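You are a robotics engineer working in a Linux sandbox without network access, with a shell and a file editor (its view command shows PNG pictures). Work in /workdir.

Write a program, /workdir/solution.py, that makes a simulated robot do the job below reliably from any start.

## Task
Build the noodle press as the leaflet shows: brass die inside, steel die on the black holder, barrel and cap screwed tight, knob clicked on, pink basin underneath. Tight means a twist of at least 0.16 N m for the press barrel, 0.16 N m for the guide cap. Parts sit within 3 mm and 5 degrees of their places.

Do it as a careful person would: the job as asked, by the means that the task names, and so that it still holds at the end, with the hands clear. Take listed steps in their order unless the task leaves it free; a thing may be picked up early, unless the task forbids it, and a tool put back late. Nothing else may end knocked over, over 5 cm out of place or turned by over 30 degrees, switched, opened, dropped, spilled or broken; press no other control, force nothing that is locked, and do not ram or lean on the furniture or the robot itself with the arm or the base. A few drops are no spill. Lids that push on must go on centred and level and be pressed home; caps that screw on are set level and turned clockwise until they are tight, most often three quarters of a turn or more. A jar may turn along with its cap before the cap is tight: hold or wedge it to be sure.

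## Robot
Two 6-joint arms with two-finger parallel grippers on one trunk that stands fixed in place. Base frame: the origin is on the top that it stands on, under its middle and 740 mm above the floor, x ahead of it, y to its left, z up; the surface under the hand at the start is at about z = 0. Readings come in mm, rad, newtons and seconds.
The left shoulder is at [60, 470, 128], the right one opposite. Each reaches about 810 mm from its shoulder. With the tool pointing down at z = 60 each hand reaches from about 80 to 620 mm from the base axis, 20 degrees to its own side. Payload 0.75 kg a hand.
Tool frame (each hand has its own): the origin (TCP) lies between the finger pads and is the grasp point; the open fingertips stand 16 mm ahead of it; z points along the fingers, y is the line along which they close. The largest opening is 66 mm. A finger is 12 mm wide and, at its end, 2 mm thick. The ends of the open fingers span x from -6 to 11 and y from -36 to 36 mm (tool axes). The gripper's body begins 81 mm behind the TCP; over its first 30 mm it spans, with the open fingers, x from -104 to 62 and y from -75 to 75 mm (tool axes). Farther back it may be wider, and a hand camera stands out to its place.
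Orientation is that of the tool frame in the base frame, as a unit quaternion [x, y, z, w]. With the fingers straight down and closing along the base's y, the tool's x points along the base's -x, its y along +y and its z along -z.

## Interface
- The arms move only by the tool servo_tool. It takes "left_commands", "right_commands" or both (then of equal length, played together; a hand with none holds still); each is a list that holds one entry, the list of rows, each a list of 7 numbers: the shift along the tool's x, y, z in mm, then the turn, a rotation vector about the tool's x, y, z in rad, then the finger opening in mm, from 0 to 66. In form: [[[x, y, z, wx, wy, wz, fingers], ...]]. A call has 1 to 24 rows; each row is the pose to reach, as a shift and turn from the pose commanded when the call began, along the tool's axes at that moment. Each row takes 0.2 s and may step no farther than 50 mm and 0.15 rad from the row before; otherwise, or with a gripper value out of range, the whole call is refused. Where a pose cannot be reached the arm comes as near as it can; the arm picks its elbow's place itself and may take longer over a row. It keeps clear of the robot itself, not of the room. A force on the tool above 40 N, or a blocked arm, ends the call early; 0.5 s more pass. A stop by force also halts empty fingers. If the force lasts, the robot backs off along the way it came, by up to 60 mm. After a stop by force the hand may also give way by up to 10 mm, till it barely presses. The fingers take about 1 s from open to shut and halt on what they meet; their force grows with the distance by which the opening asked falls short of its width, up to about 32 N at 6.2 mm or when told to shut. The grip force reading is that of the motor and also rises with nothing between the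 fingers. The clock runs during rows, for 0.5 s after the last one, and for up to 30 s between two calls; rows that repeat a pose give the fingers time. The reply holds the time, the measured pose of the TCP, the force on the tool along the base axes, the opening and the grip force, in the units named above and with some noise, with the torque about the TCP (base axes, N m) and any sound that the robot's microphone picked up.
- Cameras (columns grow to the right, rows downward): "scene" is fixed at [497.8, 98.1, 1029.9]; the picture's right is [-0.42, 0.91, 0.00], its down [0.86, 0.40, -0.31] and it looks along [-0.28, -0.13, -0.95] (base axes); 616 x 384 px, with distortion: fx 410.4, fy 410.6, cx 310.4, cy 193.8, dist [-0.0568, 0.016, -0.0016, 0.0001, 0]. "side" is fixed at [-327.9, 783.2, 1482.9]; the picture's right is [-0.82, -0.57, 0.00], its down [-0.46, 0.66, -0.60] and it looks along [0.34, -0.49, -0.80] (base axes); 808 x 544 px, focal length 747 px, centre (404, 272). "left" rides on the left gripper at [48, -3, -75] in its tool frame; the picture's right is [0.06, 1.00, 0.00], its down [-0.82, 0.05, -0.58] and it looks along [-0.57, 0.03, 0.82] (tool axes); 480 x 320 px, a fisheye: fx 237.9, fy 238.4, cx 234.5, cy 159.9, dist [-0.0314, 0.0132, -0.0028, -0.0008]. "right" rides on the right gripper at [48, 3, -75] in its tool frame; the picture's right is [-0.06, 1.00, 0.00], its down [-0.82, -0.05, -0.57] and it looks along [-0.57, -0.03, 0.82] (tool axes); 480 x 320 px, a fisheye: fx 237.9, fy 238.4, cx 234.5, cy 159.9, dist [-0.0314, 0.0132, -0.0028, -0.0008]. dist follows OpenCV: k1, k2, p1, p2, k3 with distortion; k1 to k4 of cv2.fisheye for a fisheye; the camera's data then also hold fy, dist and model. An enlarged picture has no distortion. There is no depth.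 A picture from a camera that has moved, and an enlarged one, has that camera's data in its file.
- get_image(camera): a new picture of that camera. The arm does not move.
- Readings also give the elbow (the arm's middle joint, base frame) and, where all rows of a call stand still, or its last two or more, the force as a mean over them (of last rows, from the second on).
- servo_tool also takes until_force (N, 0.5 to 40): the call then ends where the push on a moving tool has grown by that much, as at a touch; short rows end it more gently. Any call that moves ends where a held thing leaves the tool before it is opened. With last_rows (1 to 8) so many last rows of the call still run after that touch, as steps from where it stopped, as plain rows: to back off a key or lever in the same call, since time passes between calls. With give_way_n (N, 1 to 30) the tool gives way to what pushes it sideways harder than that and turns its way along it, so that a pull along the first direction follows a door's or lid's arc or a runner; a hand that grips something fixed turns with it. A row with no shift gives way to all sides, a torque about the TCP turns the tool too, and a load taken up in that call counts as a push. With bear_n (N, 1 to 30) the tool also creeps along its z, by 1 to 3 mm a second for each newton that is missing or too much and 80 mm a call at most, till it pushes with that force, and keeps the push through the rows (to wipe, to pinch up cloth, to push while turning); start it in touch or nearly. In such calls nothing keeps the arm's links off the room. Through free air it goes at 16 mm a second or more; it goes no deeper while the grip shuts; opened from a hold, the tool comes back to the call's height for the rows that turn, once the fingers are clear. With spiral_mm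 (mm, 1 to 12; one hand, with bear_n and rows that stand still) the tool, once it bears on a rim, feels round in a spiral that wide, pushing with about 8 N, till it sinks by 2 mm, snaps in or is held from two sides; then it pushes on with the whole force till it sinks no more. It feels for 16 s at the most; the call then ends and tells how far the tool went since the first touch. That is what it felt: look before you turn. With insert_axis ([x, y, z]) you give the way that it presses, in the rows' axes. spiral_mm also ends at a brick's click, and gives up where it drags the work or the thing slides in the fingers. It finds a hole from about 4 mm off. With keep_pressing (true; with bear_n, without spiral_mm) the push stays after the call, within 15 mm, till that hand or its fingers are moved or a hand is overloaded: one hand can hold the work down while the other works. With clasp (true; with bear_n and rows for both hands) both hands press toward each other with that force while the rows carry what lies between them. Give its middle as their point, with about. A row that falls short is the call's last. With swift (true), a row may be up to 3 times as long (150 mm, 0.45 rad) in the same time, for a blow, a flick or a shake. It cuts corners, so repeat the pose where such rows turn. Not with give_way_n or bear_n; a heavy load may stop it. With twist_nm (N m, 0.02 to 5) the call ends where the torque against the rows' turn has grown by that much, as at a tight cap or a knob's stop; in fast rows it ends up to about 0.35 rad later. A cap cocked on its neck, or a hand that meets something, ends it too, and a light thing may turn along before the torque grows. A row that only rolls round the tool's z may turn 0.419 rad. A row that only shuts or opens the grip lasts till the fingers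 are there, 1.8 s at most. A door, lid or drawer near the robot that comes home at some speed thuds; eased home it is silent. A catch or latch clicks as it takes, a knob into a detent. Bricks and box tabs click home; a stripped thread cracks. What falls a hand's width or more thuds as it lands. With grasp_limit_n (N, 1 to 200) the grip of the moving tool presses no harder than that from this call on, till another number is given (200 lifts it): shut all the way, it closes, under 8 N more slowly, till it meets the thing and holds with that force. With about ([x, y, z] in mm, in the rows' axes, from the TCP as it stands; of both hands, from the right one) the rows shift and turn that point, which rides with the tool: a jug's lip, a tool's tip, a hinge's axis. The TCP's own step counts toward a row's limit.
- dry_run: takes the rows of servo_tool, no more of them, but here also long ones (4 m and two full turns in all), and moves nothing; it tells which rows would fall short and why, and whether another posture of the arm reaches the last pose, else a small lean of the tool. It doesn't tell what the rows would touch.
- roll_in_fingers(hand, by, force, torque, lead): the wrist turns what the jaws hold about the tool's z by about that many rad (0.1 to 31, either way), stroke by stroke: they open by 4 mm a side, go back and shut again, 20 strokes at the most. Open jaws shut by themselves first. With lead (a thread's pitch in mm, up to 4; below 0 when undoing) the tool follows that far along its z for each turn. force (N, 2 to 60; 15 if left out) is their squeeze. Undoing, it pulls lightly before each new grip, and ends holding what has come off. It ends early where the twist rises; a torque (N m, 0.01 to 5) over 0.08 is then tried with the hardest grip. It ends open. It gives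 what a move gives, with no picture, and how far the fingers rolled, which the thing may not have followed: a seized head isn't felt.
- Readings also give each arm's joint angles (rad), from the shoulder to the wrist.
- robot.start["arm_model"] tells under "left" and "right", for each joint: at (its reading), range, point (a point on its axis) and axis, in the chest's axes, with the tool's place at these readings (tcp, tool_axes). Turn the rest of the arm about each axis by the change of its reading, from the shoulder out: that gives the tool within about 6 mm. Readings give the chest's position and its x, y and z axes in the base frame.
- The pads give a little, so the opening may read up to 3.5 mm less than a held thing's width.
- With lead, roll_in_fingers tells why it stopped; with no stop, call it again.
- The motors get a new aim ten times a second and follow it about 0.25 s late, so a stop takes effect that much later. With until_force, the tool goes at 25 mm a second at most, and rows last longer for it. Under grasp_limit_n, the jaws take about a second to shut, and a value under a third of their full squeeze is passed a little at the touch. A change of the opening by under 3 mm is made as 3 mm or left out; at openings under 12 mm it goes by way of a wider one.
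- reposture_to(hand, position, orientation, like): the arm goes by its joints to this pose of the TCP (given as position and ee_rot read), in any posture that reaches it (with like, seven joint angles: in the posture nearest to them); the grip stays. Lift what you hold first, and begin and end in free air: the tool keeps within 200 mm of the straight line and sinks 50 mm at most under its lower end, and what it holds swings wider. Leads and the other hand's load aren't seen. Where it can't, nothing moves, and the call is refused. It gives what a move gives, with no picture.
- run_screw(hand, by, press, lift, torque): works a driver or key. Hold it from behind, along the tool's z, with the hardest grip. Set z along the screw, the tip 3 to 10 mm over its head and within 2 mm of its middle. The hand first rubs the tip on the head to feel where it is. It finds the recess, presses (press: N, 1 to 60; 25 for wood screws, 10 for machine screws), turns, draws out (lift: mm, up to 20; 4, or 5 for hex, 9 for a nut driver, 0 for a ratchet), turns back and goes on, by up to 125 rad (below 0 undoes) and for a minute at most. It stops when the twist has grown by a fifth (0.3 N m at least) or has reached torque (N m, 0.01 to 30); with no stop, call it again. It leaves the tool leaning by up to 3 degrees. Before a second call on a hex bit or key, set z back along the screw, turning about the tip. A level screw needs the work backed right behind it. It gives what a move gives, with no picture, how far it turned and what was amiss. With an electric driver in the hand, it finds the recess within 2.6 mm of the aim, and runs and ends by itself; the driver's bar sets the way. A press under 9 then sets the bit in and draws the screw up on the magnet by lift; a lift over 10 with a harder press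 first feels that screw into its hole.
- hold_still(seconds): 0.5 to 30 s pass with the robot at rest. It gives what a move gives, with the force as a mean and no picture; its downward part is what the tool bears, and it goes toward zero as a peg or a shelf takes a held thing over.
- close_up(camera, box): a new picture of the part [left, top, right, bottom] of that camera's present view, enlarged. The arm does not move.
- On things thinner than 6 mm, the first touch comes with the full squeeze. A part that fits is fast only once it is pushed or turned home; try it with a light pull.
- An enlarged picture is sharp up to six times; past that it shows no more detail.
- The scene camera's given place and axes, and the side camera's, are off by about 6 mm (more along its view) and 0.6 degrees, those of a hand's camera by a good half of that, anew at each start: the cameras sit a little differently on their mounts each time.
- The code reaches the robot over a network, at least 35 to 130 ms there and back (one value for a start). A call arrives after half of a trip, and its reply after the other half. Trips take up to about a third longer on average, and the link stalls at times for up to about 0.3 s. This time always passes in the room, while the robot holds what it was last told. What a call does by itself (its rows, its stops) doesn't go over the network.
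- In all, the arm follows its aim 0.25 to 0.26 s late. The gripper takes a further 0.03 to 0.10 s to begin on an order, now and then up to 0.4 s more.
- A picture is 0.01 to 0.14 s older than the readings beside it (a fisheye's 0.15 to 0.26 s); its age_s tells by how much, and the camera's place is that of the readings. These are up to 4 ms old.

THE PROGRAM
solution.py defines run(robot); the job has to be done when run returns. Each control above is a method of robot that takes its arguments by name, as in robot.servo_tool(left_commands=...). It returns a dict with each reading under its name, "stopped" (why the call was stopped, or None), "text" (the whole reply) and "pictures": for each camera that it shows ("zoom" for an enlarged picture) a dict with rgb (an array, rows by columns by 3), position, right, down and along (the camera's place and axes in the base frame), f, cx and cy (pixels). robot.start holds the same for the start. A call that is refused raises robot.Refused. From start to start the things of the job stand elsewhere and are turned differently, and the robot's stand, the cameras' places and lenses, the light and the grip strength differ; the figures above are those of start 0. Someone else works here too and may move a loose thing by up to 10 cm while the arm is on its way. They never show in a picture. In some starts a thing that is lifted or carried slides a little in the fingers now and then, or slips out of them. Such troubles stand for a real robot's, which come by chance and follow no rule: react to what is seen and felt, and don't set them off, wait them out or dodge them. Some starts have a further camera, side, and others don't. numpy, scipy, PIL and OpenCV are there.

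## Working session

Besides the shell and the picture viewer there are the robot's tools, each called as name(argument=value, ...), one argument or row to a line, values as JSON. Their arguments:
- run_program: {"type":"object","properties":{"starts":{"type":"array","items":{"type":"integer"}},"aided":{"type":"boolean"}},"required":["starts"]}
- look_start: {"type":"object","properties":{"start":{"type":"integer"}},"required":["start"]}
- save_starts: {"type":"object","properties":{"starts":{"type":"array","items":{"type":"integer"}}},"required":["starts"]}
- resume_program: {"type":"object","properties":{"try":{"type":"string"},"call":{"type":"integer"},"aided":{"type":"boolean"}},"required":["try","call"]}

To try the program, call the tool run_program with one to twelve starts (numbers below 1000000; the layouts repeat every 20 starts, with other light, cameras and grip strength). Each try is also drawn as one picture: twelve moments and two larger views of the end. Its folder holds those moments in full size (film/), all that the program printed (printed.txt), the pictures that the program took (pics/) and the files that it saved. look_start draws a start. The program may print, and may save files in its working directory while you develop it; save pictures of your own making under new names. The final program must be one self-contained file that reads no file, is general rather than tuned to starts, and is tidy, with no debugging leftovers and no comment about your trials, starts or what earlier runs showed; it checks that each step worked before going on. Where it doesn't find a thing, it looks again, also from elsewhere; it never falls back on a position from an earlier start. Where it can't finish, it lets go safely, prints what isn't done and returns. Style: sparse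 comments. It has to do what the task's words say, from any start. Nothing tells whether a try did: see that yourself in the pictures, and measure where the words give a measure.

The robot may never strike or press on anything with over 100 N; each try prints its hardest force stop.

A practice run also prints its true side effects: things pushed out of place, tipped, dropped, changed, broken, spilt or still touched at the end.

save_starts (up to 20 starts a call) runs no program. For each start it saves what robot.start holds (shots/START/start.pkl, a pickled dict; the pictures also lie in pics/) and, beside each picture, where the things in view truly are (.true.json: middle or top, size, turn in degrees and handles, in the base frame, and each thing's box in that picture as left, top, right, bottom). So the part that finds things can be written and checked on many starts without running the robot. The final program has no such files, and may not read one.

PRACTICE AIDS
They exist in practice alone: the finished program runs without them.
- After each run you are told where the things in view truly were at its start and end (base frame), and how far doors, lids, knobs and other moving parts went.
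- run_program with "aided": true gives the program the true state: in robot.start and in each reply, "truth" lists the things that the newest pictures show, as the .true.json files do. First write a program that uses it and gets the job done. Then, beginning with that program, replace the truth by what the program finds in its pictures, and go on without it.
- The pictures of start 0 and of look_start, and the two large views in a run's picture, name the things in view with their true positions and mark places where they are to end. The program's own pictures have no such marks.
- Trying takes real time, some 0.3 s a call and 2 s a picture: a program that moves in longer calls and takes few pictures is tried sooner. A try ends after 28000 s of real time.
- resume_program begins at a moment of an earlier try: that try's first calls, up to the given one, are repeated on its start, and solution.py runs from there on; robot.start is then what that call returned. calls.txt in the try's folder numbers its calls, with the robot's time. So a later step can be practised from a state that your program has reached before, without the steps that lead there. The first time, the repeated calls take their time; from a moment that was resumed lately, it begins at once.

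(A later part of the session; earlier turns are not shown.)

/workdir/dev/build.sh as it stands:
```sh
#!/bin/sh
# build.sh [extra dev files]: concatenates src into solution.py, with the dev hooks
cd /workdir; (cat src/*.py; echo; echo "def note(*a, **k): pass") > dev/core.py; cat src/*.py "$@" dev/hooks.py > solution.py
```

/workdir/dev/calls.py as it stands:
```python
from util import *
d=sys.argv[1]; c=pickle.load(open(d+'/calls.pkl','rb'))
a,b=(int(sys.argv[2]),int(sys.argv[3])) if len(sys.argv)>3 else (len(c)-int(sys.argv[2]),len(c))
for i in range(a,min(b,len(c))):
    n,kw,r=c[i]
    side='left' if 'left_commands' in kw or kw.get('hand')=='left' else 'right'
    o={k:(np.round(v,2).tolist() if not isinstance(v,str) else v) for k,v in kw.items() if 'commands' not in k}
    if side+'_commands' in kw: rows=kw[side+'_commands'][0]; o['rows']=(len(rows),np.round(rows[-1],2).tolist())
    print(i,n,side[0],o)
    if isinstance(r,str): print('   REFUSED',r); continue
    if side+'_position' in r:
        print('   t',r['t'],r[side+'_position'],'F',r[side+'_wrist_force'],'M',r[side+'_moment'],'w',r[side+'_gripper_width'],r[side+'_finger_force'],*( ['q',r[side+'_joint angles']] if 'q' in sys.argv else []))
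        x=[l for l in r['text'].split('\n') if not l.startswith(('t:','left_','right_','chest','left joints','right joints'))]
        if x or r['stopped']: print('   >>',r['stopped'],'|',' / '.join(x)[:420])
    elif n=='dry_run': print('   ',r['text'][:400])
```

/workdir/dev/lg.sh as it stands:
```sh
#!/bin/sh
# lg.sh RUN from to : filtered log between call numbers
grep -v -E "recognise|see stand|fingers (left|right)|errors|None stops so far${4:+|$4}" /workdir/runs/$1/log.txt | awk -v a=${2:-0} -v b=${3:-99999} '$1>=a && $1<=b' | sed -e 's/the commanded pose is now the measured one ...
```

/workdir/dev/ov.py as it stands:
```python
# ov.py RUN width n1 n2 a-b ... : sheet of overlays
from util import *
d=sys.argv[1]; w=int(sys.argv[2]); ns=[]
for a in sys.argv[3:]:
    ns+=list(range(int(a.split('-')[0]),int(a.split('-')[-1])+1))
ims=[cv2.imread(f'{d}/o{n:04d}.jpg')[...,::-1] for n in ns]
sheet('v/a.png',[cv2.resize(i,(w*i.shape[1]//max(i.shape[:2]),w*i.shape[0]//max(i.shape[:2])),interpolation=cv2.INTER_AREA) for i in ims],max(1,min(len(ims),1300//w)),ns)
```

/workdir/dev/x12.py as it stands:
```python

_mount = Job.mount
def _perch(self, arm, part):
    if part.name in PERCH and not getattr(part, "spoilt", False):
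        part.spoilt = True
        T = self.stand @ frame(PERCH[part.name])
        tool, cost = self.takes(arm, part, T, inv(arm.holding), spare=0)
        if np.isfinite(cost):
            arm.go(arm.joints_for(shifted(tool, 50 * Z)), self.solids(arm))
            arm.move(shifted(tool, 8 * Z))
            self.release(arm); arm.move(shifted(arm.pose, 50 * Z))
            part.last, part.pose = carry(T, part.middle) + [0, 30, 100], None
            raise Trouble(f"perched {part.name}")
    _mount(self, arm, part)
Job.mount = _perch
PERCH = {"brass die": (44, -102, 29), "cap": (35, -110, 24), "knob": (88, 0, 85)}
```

```bash
cd /workdir && grep -h -E "TRUTH.*fine" runs/048_*/log.txt | cut -c1-150; W=130 sh dev/lg.sh 048_start310 755 800 sight;  W=130 sh dev/lg.sh 048_start310 522 540 sight; W=130 sh dev/lg.sh 048_start310 612 630 sight
```

```text
181 TRUTH {'name': 'fine die', 'centre': [311.0, -93.0, 36.0], 'yaw': -21.0, 'tilt': 0, 'foot_top_z': [28.0, 44.0]}
255 TRUTH {'name': 'fine die', 'centre': [311.0, -93.0, 36.0], 'yaw': -21.0, 'tilt': 0, 'foot_top_z': [28.0, 44.0]}
296 TRUTH {'name': 'fine die', 'centre': [266.0, 10.0, 96.0], 'yaw': 30.0, 'tilt': 0, 'foot_top_z': [88.0, 103.0]}
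176 TRUTH {'name': 'fine die', 'centre': [261.0, -41.0, 36.0], 'yaw': 41.0, 'tilt': 0, 'foot_top_z': [28.0, 44.0]}
279 TRUTH {'name': 'fine die', 'centre': [261.0, -41.0, 36.0], 'yaw': 41.0, 'tilt': 0, 'foot_top_z': [28.0, 44.0]}
327 TRUTH {'name': 'fine die', 'centre': [218.0, 60.0, 96.0], 'yaw': 83.0, 'tilt': 0, 'foot_top_z': [88.0, 103.0]}
759 measure knob 0.99 [-0.63  2.41  1.49] [0.67 0.32 0.  ] #649
762 measure knob 1.00 [ 0.14 -0.1   0.28] [0.64 0.34 0.  ] #650
765 measure knob 0.99 [ 0.19 -0.24 -0.01] [ 0.44  0.22 -0.  ] #651
766 gripped 44.20 32.70 [ 0.49 -1.03 -0.1 ]
769 measure knob 0.98 [-0.01 -0.26 -0.02] [ 0.45  0.01 -0.  ] #652
774 TROUBLE the right arm can't reach that far
775 TRUTH {'name': 'wooden knob', 'centre': [302.0, 60.0, 103.0], 'yaw': 124.0, 'tilt': 0, 'foot_top_z': [85.0, 121.0]}
776 PLAN knob left 20.00 43
782 measure knob 0.92 [ 0.08 -0.31 -7.31] [-0.05 -0.41  0.  ] #653
785 measure knob 0.98 [-0.42  0.45  0.27] [-0.5   0.46 -0.  ] #654
788 measure knob 1.00 [-0.15  0.12 -0.07] [-0.25  0.42 -0.  ] #655
789 gripped 44.20 33.20 [ 0.02  0.72 -0.05]
792 measure knob 0.99 [ 0.12 -0.1  -0.31] [-0.53  0.2  -0.  ] #656
796 measure knob 0.98 [-0.07  0.03 -0.01] [-0.35 -0.03  0.  ] #658
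800 measure knob 0.98 [-0.1   0.02 -0.1 ] [ 0.04 -0.01  0.  ] #660
800 off [ 1.28 -0.99  0.22] 0.28
525 PLAN cap right 25.00 45
528 measure cap 0.90 [0.12 0.22 0.41] [ 0.6  -1.43  0.01] #475
531 measure cap 0.94 [ 0.23  0.15 -0.89] [-0.56 -0.27 -0.  ] #476
534 measure cap 0.94 [ 0.18 -0.45 -0.4 ] [-0.66 -0.26 -0.  ] #477
535 gripped 59.10 33.00 [-1.24 -0.9  -0.44]
536   >> stopped in row 7 (right hand): the held thing left the tool;  stopped in row 7 (right hand): the held thing left the tool
536 TROUBLE the cap slipped out of the fingers
537 TRUTH {'name': 'guide cap', 'centre': [251.0, -51.0, 25.0], 'yaw': 80.0, 'tilt': 0, 'foot_top_z': [14.0, 35.0]}
614 PLAN cap right 25.00 45
617 measure cap 0.90 [0.55 0.07 0.44] [ 1.11 -0.84  0.02] #600
620 measure cap 0.92 [-0.08 -0.56 -0.45] [-0.08 -0.57 -0.  ] #601
623 measure cap 0.94 [ 0.59  0.42 -0.93] [-0.67 -0.05 -0.  ] #602
626 gripped 57.10 32.80 [0.11 0.17 0.65]
627   >> stopped in row 6 (right hand): the held thing left the tool;  stopped in row 6 (right hand): the held thing left the tool
627 TROUBLE the cap slipped out of the fingers
628 TRUTH {'name': 'guide cap', 'centre': [252.0, -50.0, 25.0], 'yaw': 79.0, 'tilt': 0, 'foot_top_z': [14.0, 35.0]}
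```

```bash
cd /workdir && sh dev/build.sh
```

```text
(no output)
```

run_program(
  starts=[315,316,317,318,319,320,321,322,323,324,325,326],
)

```text
start 315: the program ran to its end; ended at 772 s after 583 calls; force stops 0; side effects: none; picture: runs/049_start315/film.png
truly, at the start (base frame, mm): noodle basin middle [239.0, 304.0, 24.0], turned -121.0 degrees; fine die middle [399.0, -220.0, 8.0], turned 36.0 degrees; coarse die middle [440.0, -311.0, 8.0], turned -56.0 degrees; press plunger middle [224.0, -173.0, 63.0], turned -15.0 degrees; press barrel middle [401.0, 301.0, 27.0], turned -20.0 degrees; guide cap middle [493.0, -215.0, 11.0], turned -6.0 degrees; wooden knob middle [186.0, -275.0, 18.0], turned -128.0 degrees; leaflet middle [613.0, 111.0, 133.0], turned -84.0 degrees
truly, at the end (base frame, mm): noodle basin middle [369.0, 10.0, 28.0], turned -138.0 degrees; coarse die middle [403.0, -98.0, 21.0], turned 10.0 degrees; press plunger middle [367.0, 9.0, 166.0], turned -38.0 degrees; press barrel middle [367.0, 10.0, 128.0], turned -1.0 degrees; guide cap middle [367.0, 10.0, 168.0], turned -116.0 degrees; wooden knob middle [367.0, 9.0, 230.0], turned -158.0 degrees
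512 the knob is not where it should be
The press is built.

start 316: the program ran to its end; ended at 862 s after 592 calls; force stops 0; side effects: none; picture: runs/049_start316/film.png
truly, at the start (base frame, mm): noodle basin middle [172.0, 161.0, 24.0], turned -28.0 degrees; fine die middle [289.0, -358.0, 8.0], turned 155.0 degrees; coarse die middle [140.0, -156.0, 8.0], turned 152.0 degrees; press plunger middle [126.0, -297.0, 63.0], turned 73.0 degrees; press barrel middle [365.0, 278.0, 27.0], turned 88.0 degrees; guide cap middle [343.0, -222.0, 11.0], turned 24.0 degrees; wooden knob middle [219.0, -243.0, 18.0], turned -8.0 degrees; leaflet middle [513.0, -29.0, 133.0], turned -88.0 degrees
truly, at the end (base frame, mm): noodle basin middle [267.0, 9.0, 28.0], turned -10.0 degrees; fine die middle [266.0, 10.0, 96.0], turned -116.0 degrees; coarse die middle [303.0, -97.0, 21.0], turned 90.0 degrees; press plunger middle [268.0, 10.0, 166.0], turned 14.0 degrees; press barrel middle [267.0, 10.0, 128.0], turned 17.0 degrees; guide cap middle [267.0, 10.0, 168.0], turned 91.0 degrees; wooden knob middle [268.0, 10.0, 230.0], turned 11.0 degrees
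430 the cap is not where it should be
The press is built.

start 317: the program ran to its end; ended at 704 s after 525 calls; force stops 0; side effects: none; picture: runs/049_start317/film.png
truly, at the start (base frame, mm): noodle basin middle [113.0, 184.0, 24.0], turned -47.0 degrees; fine die middle [424.0, -176.0, 8.0], turned 42.0 degrees; coarse die middle [304.0, -361.0, 8.0], turned 133.0 degrees; press plunger middle [488.0, -277.0, 63.0], turned 30.0 degrees; press barrel middle [346.0, 255.0, 27.0], turned -91.0 degrees; guide cap middle [299.0, -177.0, 11.0], turned 2.0 degrees; wooden knob middle [146.0, -130.0, 18.0], turned 122.0 degrees; leaflet middle [581.0, 42.0, 133.0], turned -91.0 degrees
truly, at the end (base frame, mm): noodle basin middle [317.0, 61.0, 28.0], turned -11.0 degrees; fine die middle [317.0, 60.0, 96.0], turned 90.0 degrees; coarse die middle [353.0, -48.0, 21.0], turned -152.0 degrees; press plunger middle [318.0, 60.0, 166.0], turned 110.0 degrees; press barrel middle [317.0, 60.0, 128.0], turned 59.0 degrees; guide cap middle [317.0, 60.0, 168.0], turned 22.0 degrees; wooden knob middle [318.0, 60.0, 230.0], turned 22.0 degrees
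124 the steel die slipped out of the fingers
The press is built.

start 318: the program ran to its end; ended at 430 s after 376 calls; force stops 0; side effects: none; picture: runs/049_start318/film.png
truly, at the start (base frame, mm): noodle basin middle [44.0, 263.0, 24.0], turned 27.0 degrees; fine die middle [114.0, -103.0, 8.0], turned -86.0 degrees; coarse die middle [27.0, -122.0, 8.0], turned -170.0 degrees; press plunger middle [275.0, -178.0, 63.0], turned 42.0 degrees; press barrel middle [256.0, 228.0, 27.0], turned 105.0 degrees; guide cap middle [228.0, -371.0, 11.0], turned -125.0 degrees; wooden knob middle [50.0, -252.0, 18.0], turned 44.0 degrees; leaflet middle [432.0, 110.0, 133.0], turned -90.0 degrees
truly, at the end (base frame, mm): noodle basin middle [156.0, 39.0, 28.0], turned 90.0 degrees; fine die middle [168.0, 60.0, 96.0], turned -50.0 degrees; coarse die middle [202.0, -47.0, 21.0], turned 130.0 degrees; press plunger middle [275.0, -178.0, 63.0], turned 42.0 degrees; press barrel middle [317.0, 266.0, 27.0], turned 175.0 degrees; guide cap middle [228.0, -371.0, 11.0], turned -125.0 degrees; wooden knob middle [50.0, -252.0, 18.0], turned 44.0 degrees; leaflet middle [432.0, 110.0, 133.0], turned -90.0 degrees
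91 the basin slid in the fingers
234 the barrel slipped out of the fingers
271 no way to bring the barrel to its place
282 no way to bring the barrel to its place
294 no way to bring the barrel to its place
323 no way to bring the barrel to its place
356 no way to bring the barrel to its place
367 no way to bring the barrel to its place
376 no way to bring the barrel to its place
Stopped: no way to bring the barrel to its place
Not done: barrel, plunger, cap, knob

start 319: the program ran to its end; ended at 761 s after 589 calls; force stops 0; side effects: none; picture: runs/049_start319/film.png
truly, at the start (base frame, mm): noodle basin middle [222.0, 179.0, 24.0], turned 13.0 degrees; fine die middle [415.0, -243.0, 8.0], turned -147.0 degrees; coarse die middle [290.0, -287.0, 8.0], turned 138.0 degrees; press plunger middle [511.0, -353.0, 63.0], turned 85.0 degrees; press barrel middle [465.0, 286.0, 27.0], turned -76.0 degrees; guide cap middle [304.0, -191.0, 11.0], turned 124.0 degrees; wooden knob middle [346.0, -391.0, 18.0], turned -2.0 degrees; leaflet middle [561.0, -5.0, 133.0], turned -89.0 degrees
truly, at the end (base frame, mm): noodle basin middle [316.0, 9.0, 28.0], turned 40.0 degrees; fine die middle [318.0, 10.0, 96.0], turned -90.0 degrees; coarse die middle [352.0, -99.0, 21.0], turned -169.0 degrees; press plunger middle [317.0, 11.0, 166.0], turned 145.0 degrees; press barrel middle [317.0, 10.0, 128.0], turned -105.0 degrees; guide cap middle [317.0, 10.0, 168.0], turned 4.0 degrees; wooden knob middle [317.0, 11.0, 230.0], turned 77.0 degrees
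206 the barrel slipped out of the fingers
213 the barrel is not where it should be
240 the barrel slipped out of the fingers
The press is built.

start 320: the program ran to its end; ended at 649 s after 496 calls; force stops 0; side effects: none; picture: runs/049_start320/film.png
truly, at the start (base frame, mm): noodle basin middle [194.0, 246.0, 24.0], turned -32.0 degrees; fine die middle [108.0, -89.0, 8.0], turned -36.0 degrees; coarse die middle [309.0, -384.0, 8.0], turned 93.0 degrees; press plunger middle [37.0, -164.0, 63.0], turned 88.0 degrees; press barrel middle [363.0, 224.0, 27.0], turned 172.0 degrees; guide cap middle [256.0, -160.0, 11.0], turned 75.0 degrees; wooden knob middle [528.0, -245.0, 18.0], turned 95.0 degrees; leaflet middle [561.0, 34.0, 133.0], turned -95.0 degrees
truly, at the end (base frame, mm): noodle basin middle [317.0, 59.0, 28.0], turned -32.0 degrees; fine die middle [317.0, 60.0, 96.0], turned -120.0 degrees; coarse die middle [353.0, -47.0, 21.0], turned 160.0 degrees; press plunger middle [317.0, 61.0, 166.0], turned 7.0 degrees; press barrel middle [317.0, 60.0, 128.0], turned 50.0 degrees; guide cap middle [317.0, 60.0, 168.0], turned -23.0 degrees; wooden knob middle [317.0, 61.0, 230.0], turned 95.0 degrees
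149 the brass die is not where it should be
The press is built.

start 321: the program ran to its end; ended at 719 s after 577 calls; force stops 0; side effects: none; picture: runs/049_start321/film.png
truly, at the start (base frame, mm): noodle basin middle [68.0, 272.0, 24.0], turned -120.0 degrees; fine die middle [98.0, -94.0, 8.0], turned 2.0 degrees; coarse die middle [17.0, -91.0, 8.0], turned 76.0 degrees; press plunger middle [0.0, -189.0, 63.0], turned -154.0 degrees; press barrel middle [255.0, 270.0, 27.0], turned -169.0 degrees; guide cap middle [349.0, -258.0, 11.0], turned -105.0 degrees; wooden knob middle [227.0, -138.0, 18.0], turned 18.0 degrees; leaflet middle [431.0, 60.0, 133.0], turned -90.0 degrees
truly, at the end (base frame, mm): noodle basin middle [167.0, 60.0, 28.0], turned -76.0 degrees; fine die middle [166.0, 60.0, 96.0], turned 50.0 degrees; coarse die middle [203.0, -49.0, 21.0], turned 50.0 degrees; press plunger middle [168.0, 61.0, 166.0], turned -163.0 degrees; press barrel middle [167.0, 60.0, 128.0], turned 40.0 degrees; guide cap middle [167.0, 60.0, 168.0], turned -46.0 degrees; wooden knob middle [168.0, 61.0, 230.0], turned 37.0 degrees
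The press is built.

start 322: the program ran to its end; ended at 716 s after 526 calls; force stops 0; side effects: none; picture: runs/049_start322/film.png
truly, at the start (base frame, mm): noodle basin middle [166.0, 277.0, 24.0], turned 54.0 degrees; fine die middle [237.0, -256.0, 8.0], turned -46.0 degrees; coarse die middle [195.0, -329.0, 8.0], turned 96.0 degrees; press plunger middle [395.0, -408.0, 63.0], turned -138.0 degrees; press barrel middle [355.0, 160.0, 27.0], turned -172.0 degrees; guide cap middle [361.0, -208.0, 11.0], turned -104.0 degrees; wooden knob middle [186.0, -160.0, 18.0], turned 131.0 degrees; leaflet middle [531.0, 10.0, 133.0], turned -90.0 degrees
truly, at the end (base frame, mm): noodle basin middle [267.0, 9.0, 28.0], turned 67.0 degrees; fine die middle [267.0, 11.0, 96.0], turned 30.0 degrees; coarse die middle [303.0, -98.0, 21.0], turned 158.0 degrees; press plunger middle [268.0, 10.0, 166.0], turned -43.0 degrees; press barrel middle [267.0, 10.0, 128.0], turned 43.0 degrees; guide cap middle [267.0, 10.0, 168.0], turned 50.0 degrees; wooden knob middle [268.0, 10.0, 230.0], turned 120.0 degrees
190 the barrel is not where it should be
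324 the plunger slid in the fingers
The press is built.

start 323: the program ran to its end; ended at 790 s after 616 calls; force stops 0; side effects: none; picture: runs/049_start323/film.png
truly, at the start (base frame, mm): noodle basin middle [257.0, 274.0, 24.0], turned -112.0 degrees; fine die middle [447.0, -363.0, 8.0], turned -8.0 degrees; coarse die middle [202.0, -220.0, 8.0], turned 125.0 degrees; press plunger middle [529.0, -301.0, 63.0], turned -102.0 degrees; press barrel middle [532.0, 310.0, 27.0], turned 44.0 degrees; guide cap middle [451.0, -181.0, 11.0], turned -101.0 degrees; wooden knob middle [286.0, -318.0, 18.0], turned -149.0 degrees; leaflet middle [613.0, 20.0, 133.0], turned -89.0 degrees
truly, at the end (base frame, mm): noodle basin middle [367.0, 9.0, 28.0], turned -128.0 degrees; fine die middle [366.0, 10.0, 96.0], turned 40.0 degrees; coarse die middle [402.0, -98.0, 21.0], turned 120.0 degrees; press plunger middle [367.0, 11.0, 166.0], turned -67.0 degrees; press barrel middle [367.0, 10.0, 128.0], turned 58.0 degrees; guide cap middle [367.0, 10.0, 168.0], turned -87.0 degrees; wooden knob middle [367.0, 11.0, 230.0], turned -173.0 degrees
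401 the cap slipped out of the fingers
418 the cap slipped out of the fingers
The press is built.

start 324: the program ran to its end; ended at 703 s after 502 calls; force stops 0; side effects: none; picture: runs/049_start324/film.png
truly, at the start (base frame, mm): noodle basin middle [314.0, 367.0, 24.0], turned 6.0 degrees; fine die middle [516.0, -264.0, 8.0], turned 95.0 degrees; coarse die middle [365.0, -159.0, 8.0], turned -118.0 degrees; press plunger middle [212.0, -371.0, 63.0], turned 83.0 degrees; press barrel middle [205.0, 166.0, 27.0], turned -1.0 degrees; guide cap middle [368.0, -259.0, 11.0], turned -41.0 degrees; wooden knob middle [146.0, -261.0, 18.0], turned -63.0 degrees; leaflet middle [573.0, -4.0, 133.0], turned -93.0 degrees
truly, at the end (base frame, mm): noodle basin middle [316.0, 10.0, 28.0], turned -10.0 degrees; fine die middle [318.0, 10.0, 96.0], turned 81.0 degrees; coarse die middle [353.0, -97.0, 21.0], turned -80.0 degrees; press plunger middle [317.0, 10.0, 166.0], turned 23.0 degrees; press barrel middle [317.0, 10.0, 128.0], turned 40.0 degrees; guide cap middle [317.0, 10.0, 168.0], turned 170.0 degrees; wooden knob middle [317.0, 10.0, 230.0], turned -123.0 degrees
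63 the basin is not where it should be
The press is built.

start 325: the program ran to its end; ended at 673 s after 507 calls; force stops 0; side effects: none; picture: runs/049_start325/film.png
truly, at the start (base frame, mm): noodle basin middle [1.0, 266.0, 24.0], turned -147.0 degrees; fine die middle [173.0, -392.0, 8.0], turned -178.0 degrees; coarse die middle [107.0, -188.0, 8.0], turned 178.0 degrees; press plunger middle [350.0, -274.0, 63.0], turned -6.0 degrees; press barrel middle [300.0, 342.0, 27.0], turned 145.0 degrees; guide cap middle [217.0, -282.0, 11.0], turned 105.0 degrees; wooden knob middle [126.0, -314.0, 18.0], turned -72.0 degrees; leaflet middle [479.0, 91.0, 133.0], turned -90.0 degrees
truly, at the end (base frame, mm): noodle basin middle [197.0, -21.0, 28.0], turned -77.0 degrees; fine die middle [217.0, 10.0, 96.0], turned 160.0 degrees; coarse die middle [253.0, -98.0, 21.0], turned 121.0 degrees; press plunger middle [217.0, 11.0, 166.0], turned 84.0 degrees; press barrel middle [217.0, 10.0, 128.0], turned 49.0 degrees; guide cap middle [217.0, 10.0, 168.0], turned -169.0 degrees; wooden knob middle [217.0, 11.0, 230.0], turned -122.0 degrees
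The press is built.

start 326: the program ran to its end; ended at 777 s after 558 calls; force stops 0; side effects: none; picture: runs/049_start326/film.png
truly, at the start (base frame, mm): noodle basin middle [226.0, 213.0, 24.0], turned 59.0 degrees; fine die middle [570.0, -356.0, 8.0], turned -123.0 degrees; coarse die middle [419.0, -193.0, 8.0], turned 26.0 degrees; press plunger middle [105.0, -122.0, 63.0], turned 72.0 degrees; press barrel middle [424.0, 185.0, 27.0], turned 96.0 degrees; guide cap middle [370.0, -308.0, 11.0], turned 167.0 degrees; wooden knob middle [379.0, -432.0, 18.0], turned -27.0 degrees; leaflet middle [610.0, -42.0, 133.0], turned -87.0 degrees
truly, at the end (base frame, mm): noodle basin middle [367.0, 10.0, 28.0], turned 67.0 degrees; fine die middle [367.0, 10.0, 96.0], turned -100.0 degrees; coarse die middle [402.0, -97.0, 21.0], turned 70.0 degrees; press plunger middle [367.0, 10.0, 166.0], turned -16.0 degrees; press barrel middle [367.0, 10.0, 128.0], turned 40.0 degrees; guide cap middle [367.0, 10.0, 168.0], turned 21.0 degrees; wooden knob middle [367.0, 10.0, 230.0], turned 64.0 degrees
The press is built.
```

```bash
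cd /workdir; W=150 sh dev/lg.sh 049_start325 488 510; grep -E "TRUTH|inspect basin" runs/049_start325/log.txt | cut -c1-120 | head; W=150 sh dev/lg.sh 049_start318 76 130 sight;  W=150 sh dev/lg.sh 049_start318 222 300 sight
```

```text
489 sight 0.81 [ 0.08 -0.2   0.44] [-0.16  0.01  0.12] 2 #225
490 measure knob 0.95 [-0.04 -0.06  0.04] [-0.01  0.    0.  ] #226
490 GATE 16 False [-0.48 -0.47  0.42] 0.63 [0.3, 0.8, 1.7]
491   >> None heard: snap
491 press 15 -1.81 [3.1, 3.3, 17.3]
495 DONE knob
500 sight 0.90 [ 0.06 -0.52  0.23] [ 0.16  0.3  -0.01] 1 #227
501 measure basin 0.92 [ 0.78 -0.31  2.01] [-0.03 -0.29  0.  ] #228
501 inspect basin [0.64 1.35 0.26] 0.29
505 sight 0.78 [-0.62 -0.32 -0.33] [-0.34 -0.08 -0.09] 2 #229
506 measure steel die 0.98 [ 0.95  0.79 -0.71] [-0.19 -0.05  0.  ] #230
506 inspect steel die [ 1.71  1.   -0.61] 0.19
507 END cpu 37.44
130 inspect basin [-0.08  1.65 -1.75] 1.21
501 inspect basin [0.64 1.35 0.26] 0.29
76 measure basin 0.91 [-0.43 -0.14 -0.18] [-0.29  0.24 -0.  ] #99
79 gripped 4.40 26.80 [ 0.83 -0.62  0.58]
82 measure basin 0.34 [-2.09 -0.03 -0.7 ] [ 1.03 -0.74 -0.01] #100
83 measure basin 0.93 [ -2.79   1.29 -11.72] [-0.31 -0.93 -0.  ] #101
89 TROUBLE the basin slid in the fingers
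91 PLAN basin left 19.65 12
94 measure basin 0.95 [-2.27  1.29  0.09] [ 0.11  0.03 -0.  ] #102
97 measure basin 0.92 [-0.02  0.02 -0.27] [-0.17  0.2  -0.  ] #103
100 measure basin 0.95 [-0.13 -0.1   0.23] [-0.38  0.13  0.  ] #104
102 gripped 4.40 27.60 [ 0.59 -0.14  0.31]
105 measure basin 0.90 [ 1.35  1.48 -1.93] [-0.53 -1.31 -0.01] #105
109 measure basin 0.91 [-0.22 -0.08 -0.27] [-0.06 -0.11 -0.  ] #107
114 measure basin 0.93 [0.09 0.09 0.05] [ 0.18 -0.16 -0.  ] #109
114 off [-15.66   1.13  -0.27] 0.97
123 measure basin 0.96 [ 0.07  0.11 -0.17] [ 0.12 -0.    0.  ] #111
123 off [ 0.48 -0.48  0.14] 0.19
127 measure basin 0.96 [-0.19  0.02  0.4 ] [-0.25  0.23 -0.  ] #113
127 GATE 3 False [-0.82 -2.27  0.41] 0.77 [-0.6, 0.3, 1.9]
130 measure basin 0.93 [ 0.01  0.02 -0.1 ] [ 0.04 -0.02  0.  ] #115
130 off [-0.74 -2.05  0.33] 0.74
224 measure barrel 0.69 [ 0.54 -0.43 -0.31] [ 0.14  0.03 -0.2 ] #149
227 measure barrel 0.79 [-0.05  0.41 -0.52] [0.29 0.08 0.08] #150
228 gripped 49.30 27.00 [0.04 0.39 0.72]
231 measure barrel 0.85 [ 0.07  0.95 -0.19] [ 0.16  0.03 -0.23] #151
232   >> stopped in row 16 (left hand): the held thing left the tool;  stopped in row 16 (left hand): the held thing left the tool; 
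232 TROUBLE the barrel slipped out of the fingers
269 TROUBLE no way to bring the barrel to its place
280 TROUBLE no way to bring the barrel to its place
292 TROUBLE no way to bring the barrel to its place
```

View /workdir/runs/049_start325/film.png

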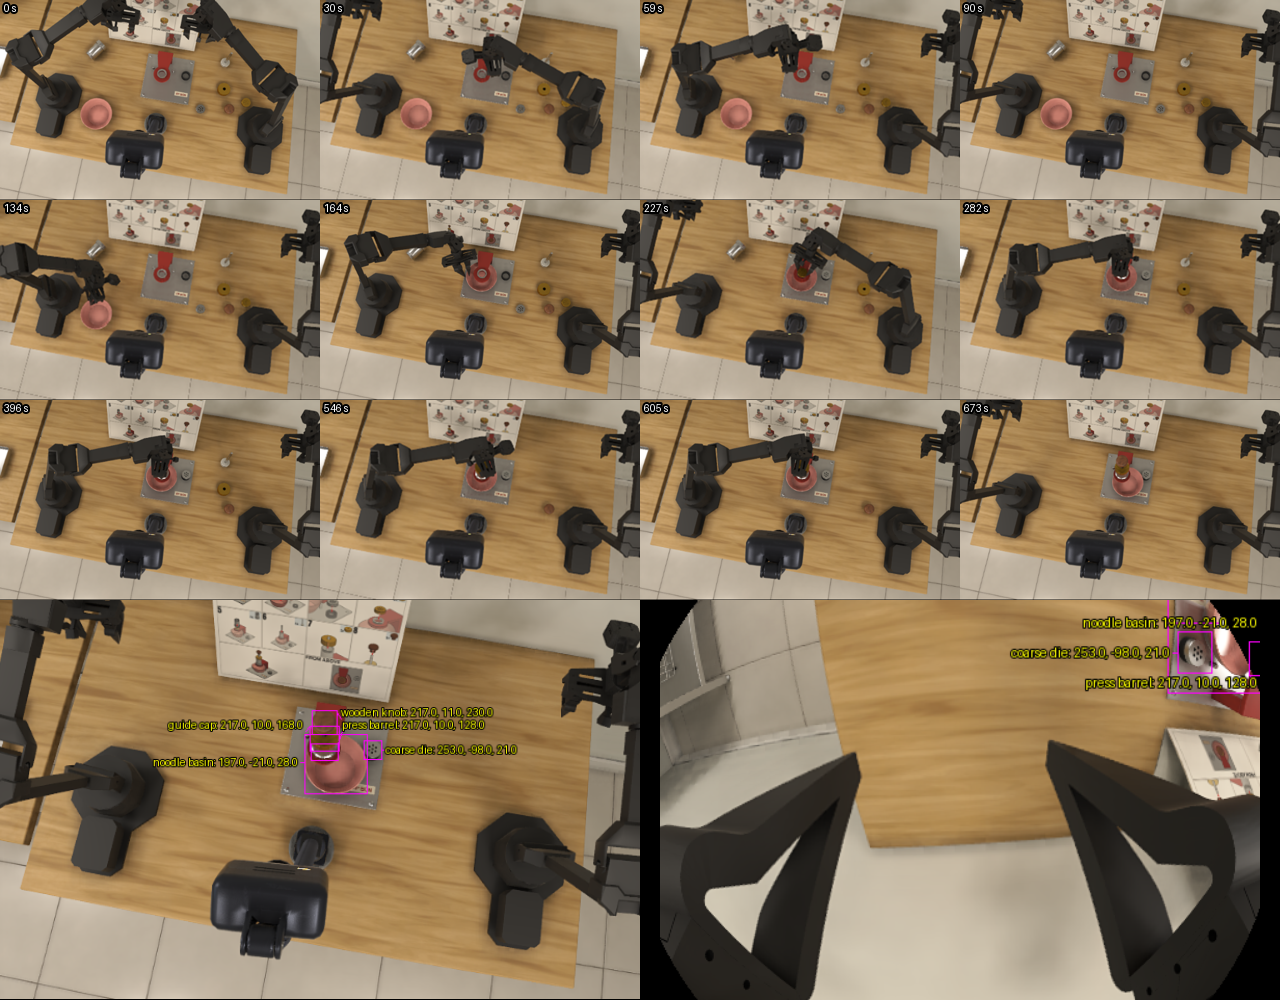

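```bash
cd /workdir && python dev/calls.py runs/049_start325 496 507 | cut -c1-170; python dev/ov.py runs/049_start325 400 227 228 229 230
```

```text
496 get_image r {'camera': 'scene'}
497 servo_tool r {'rows': (22, [254.98, 255.1, -201.08, 0.52, 0.34, 2.09, 60.0])}
   t 652.2 [322.8, -405.7, 300.3] F [5.4, 1.8, 4.7] M [0.02, 0.08, 0.12] w 60.2 0.0
498 servo_tool r {'rows': (7, [37.44, -35.01, 0.57, 0.06, 0.02, 0.31, 60.0])}
   t 654.1 [296.5, -453.8, 298.1] F [-0.1, 0.2, 0.9] M [-0.02, 0.09, -0.05] w 60.2 0.1
499 servo_tool l {'rows': (18, [129.2, -293.46, 100.4, 0.33, -0.44, 1.2, 66.0])}
   t 658.4 [168.7, 158.3, 194.5] F [-1.0, 0.5, -0.2] M [-0.11, -0.09, -0.02] w 66.1 0.1
500 get_image r {'camera': 'left'}
501 close_up r {'camera': 'left', 'box': [160.03, 21.0, 301.35, 162.32]}
502 servo_tool l {'rows': (18, [152.15, 218.19, -205.37, -0.33, 0.44, -1.2, 66.0])}
   t 663.0 [297.9, 451.2, 299.4] F [0.5, 0.0, -0.3] M [0.07, 0.05, 0.03] w 66.1 0.0
503 servo_tool r {'rows': (20, [29.24, 347.91, 178.19, 0.01, -0.03, -1.09, 66.0])}
   t 667.5 [253.9, -109.8, 111.3] F [2.4, 4.6, 1.0] M [0.02, -0.08, 0.03] w 66.1 0.0
504 get_image r {'camera': 'right'}
505 close_up r {'camera': 'right', 'box': [164.0, 4.0, 480.0, 320.0]}
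506 close_up r {'camera': 'right', 'box': [191.1, 44.84, 282.23, 135.97]}
```

View /workdir/v/a.png

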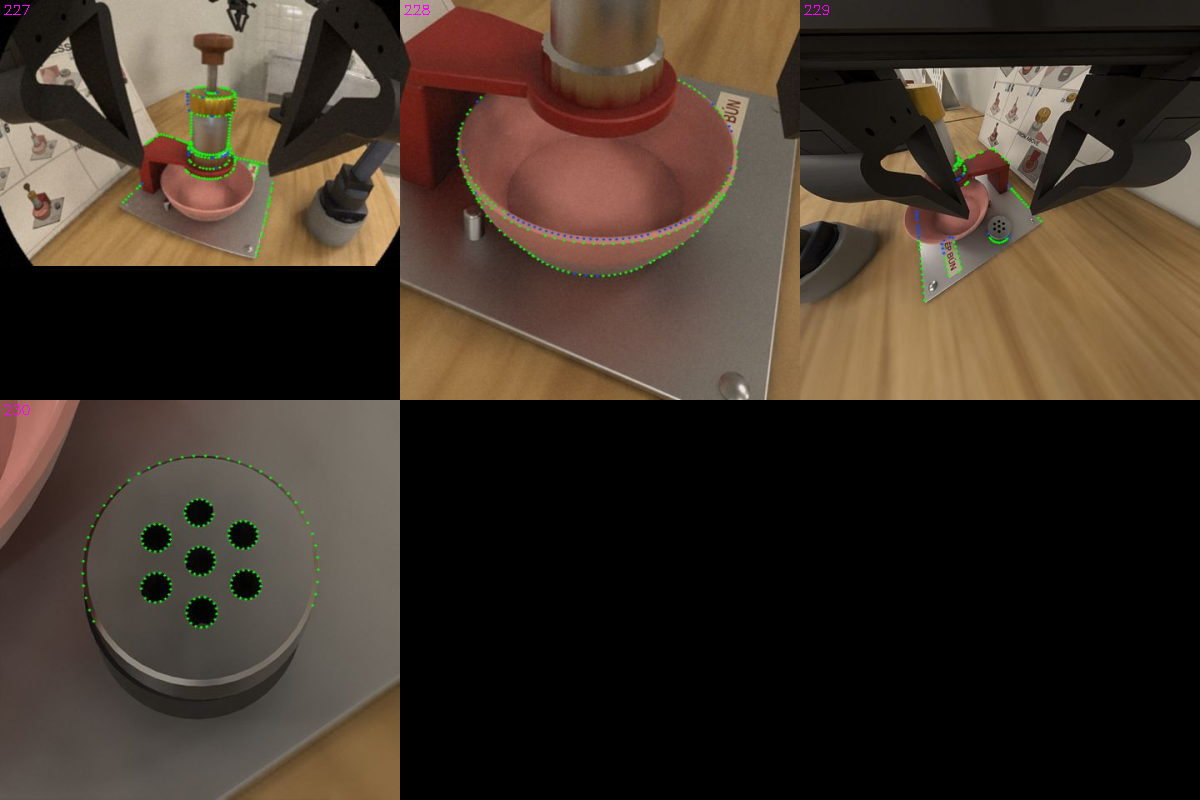

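```bash
cd /workdir && awk '$1>=232 && $1<=270' runs/049_start318/log.txt | grep -E "recognise barrel" | awk '$5>0.55' | cut -c1-120; python dev/calls.py runs/049_start318 229 233 | cut -c1-150
```

```text
256 recognise barrel 93 0.65 [321.73 266.27  27.44] #220
269 recognise barrel 93 0.75 [323.43 266.28  27.95] #264
269 recognise barrel 93 0.77 [323.47 266.25  27.89] #265
229 servo_tool l {'rows': (8, [-9.6, 11.2, -51.87, -0.01, -0.01, -0.0, 0.0])}
   t 248.5 [254.1, 236.6, 82.5] F [-2.4, 2.1, -4.5] M [-0.06, -0.05, 0.01] w 49.3 26.9
230 get_image r {'camera': 'left'}
231 close_up r {'camera': 'left', 'box': [99.56, 30.08, 366.32, 296.85]}
232 servo_tool l {'rows': (22, [-131.82, -95.33, -133.61, 1.17, 0.45, -1.53, 0.0])}
   t 253.1 [169.4, 149.6, 162.5] F [-0.1, -1.7, -0.2] M [-0.04, 0.02, 0.11] w 0.0 15.3
   >> stopped in row 16 (left hand): the held thing left the tool; the commanded pose is now the measured one | stopped in row 16 (left hand): the hel
```

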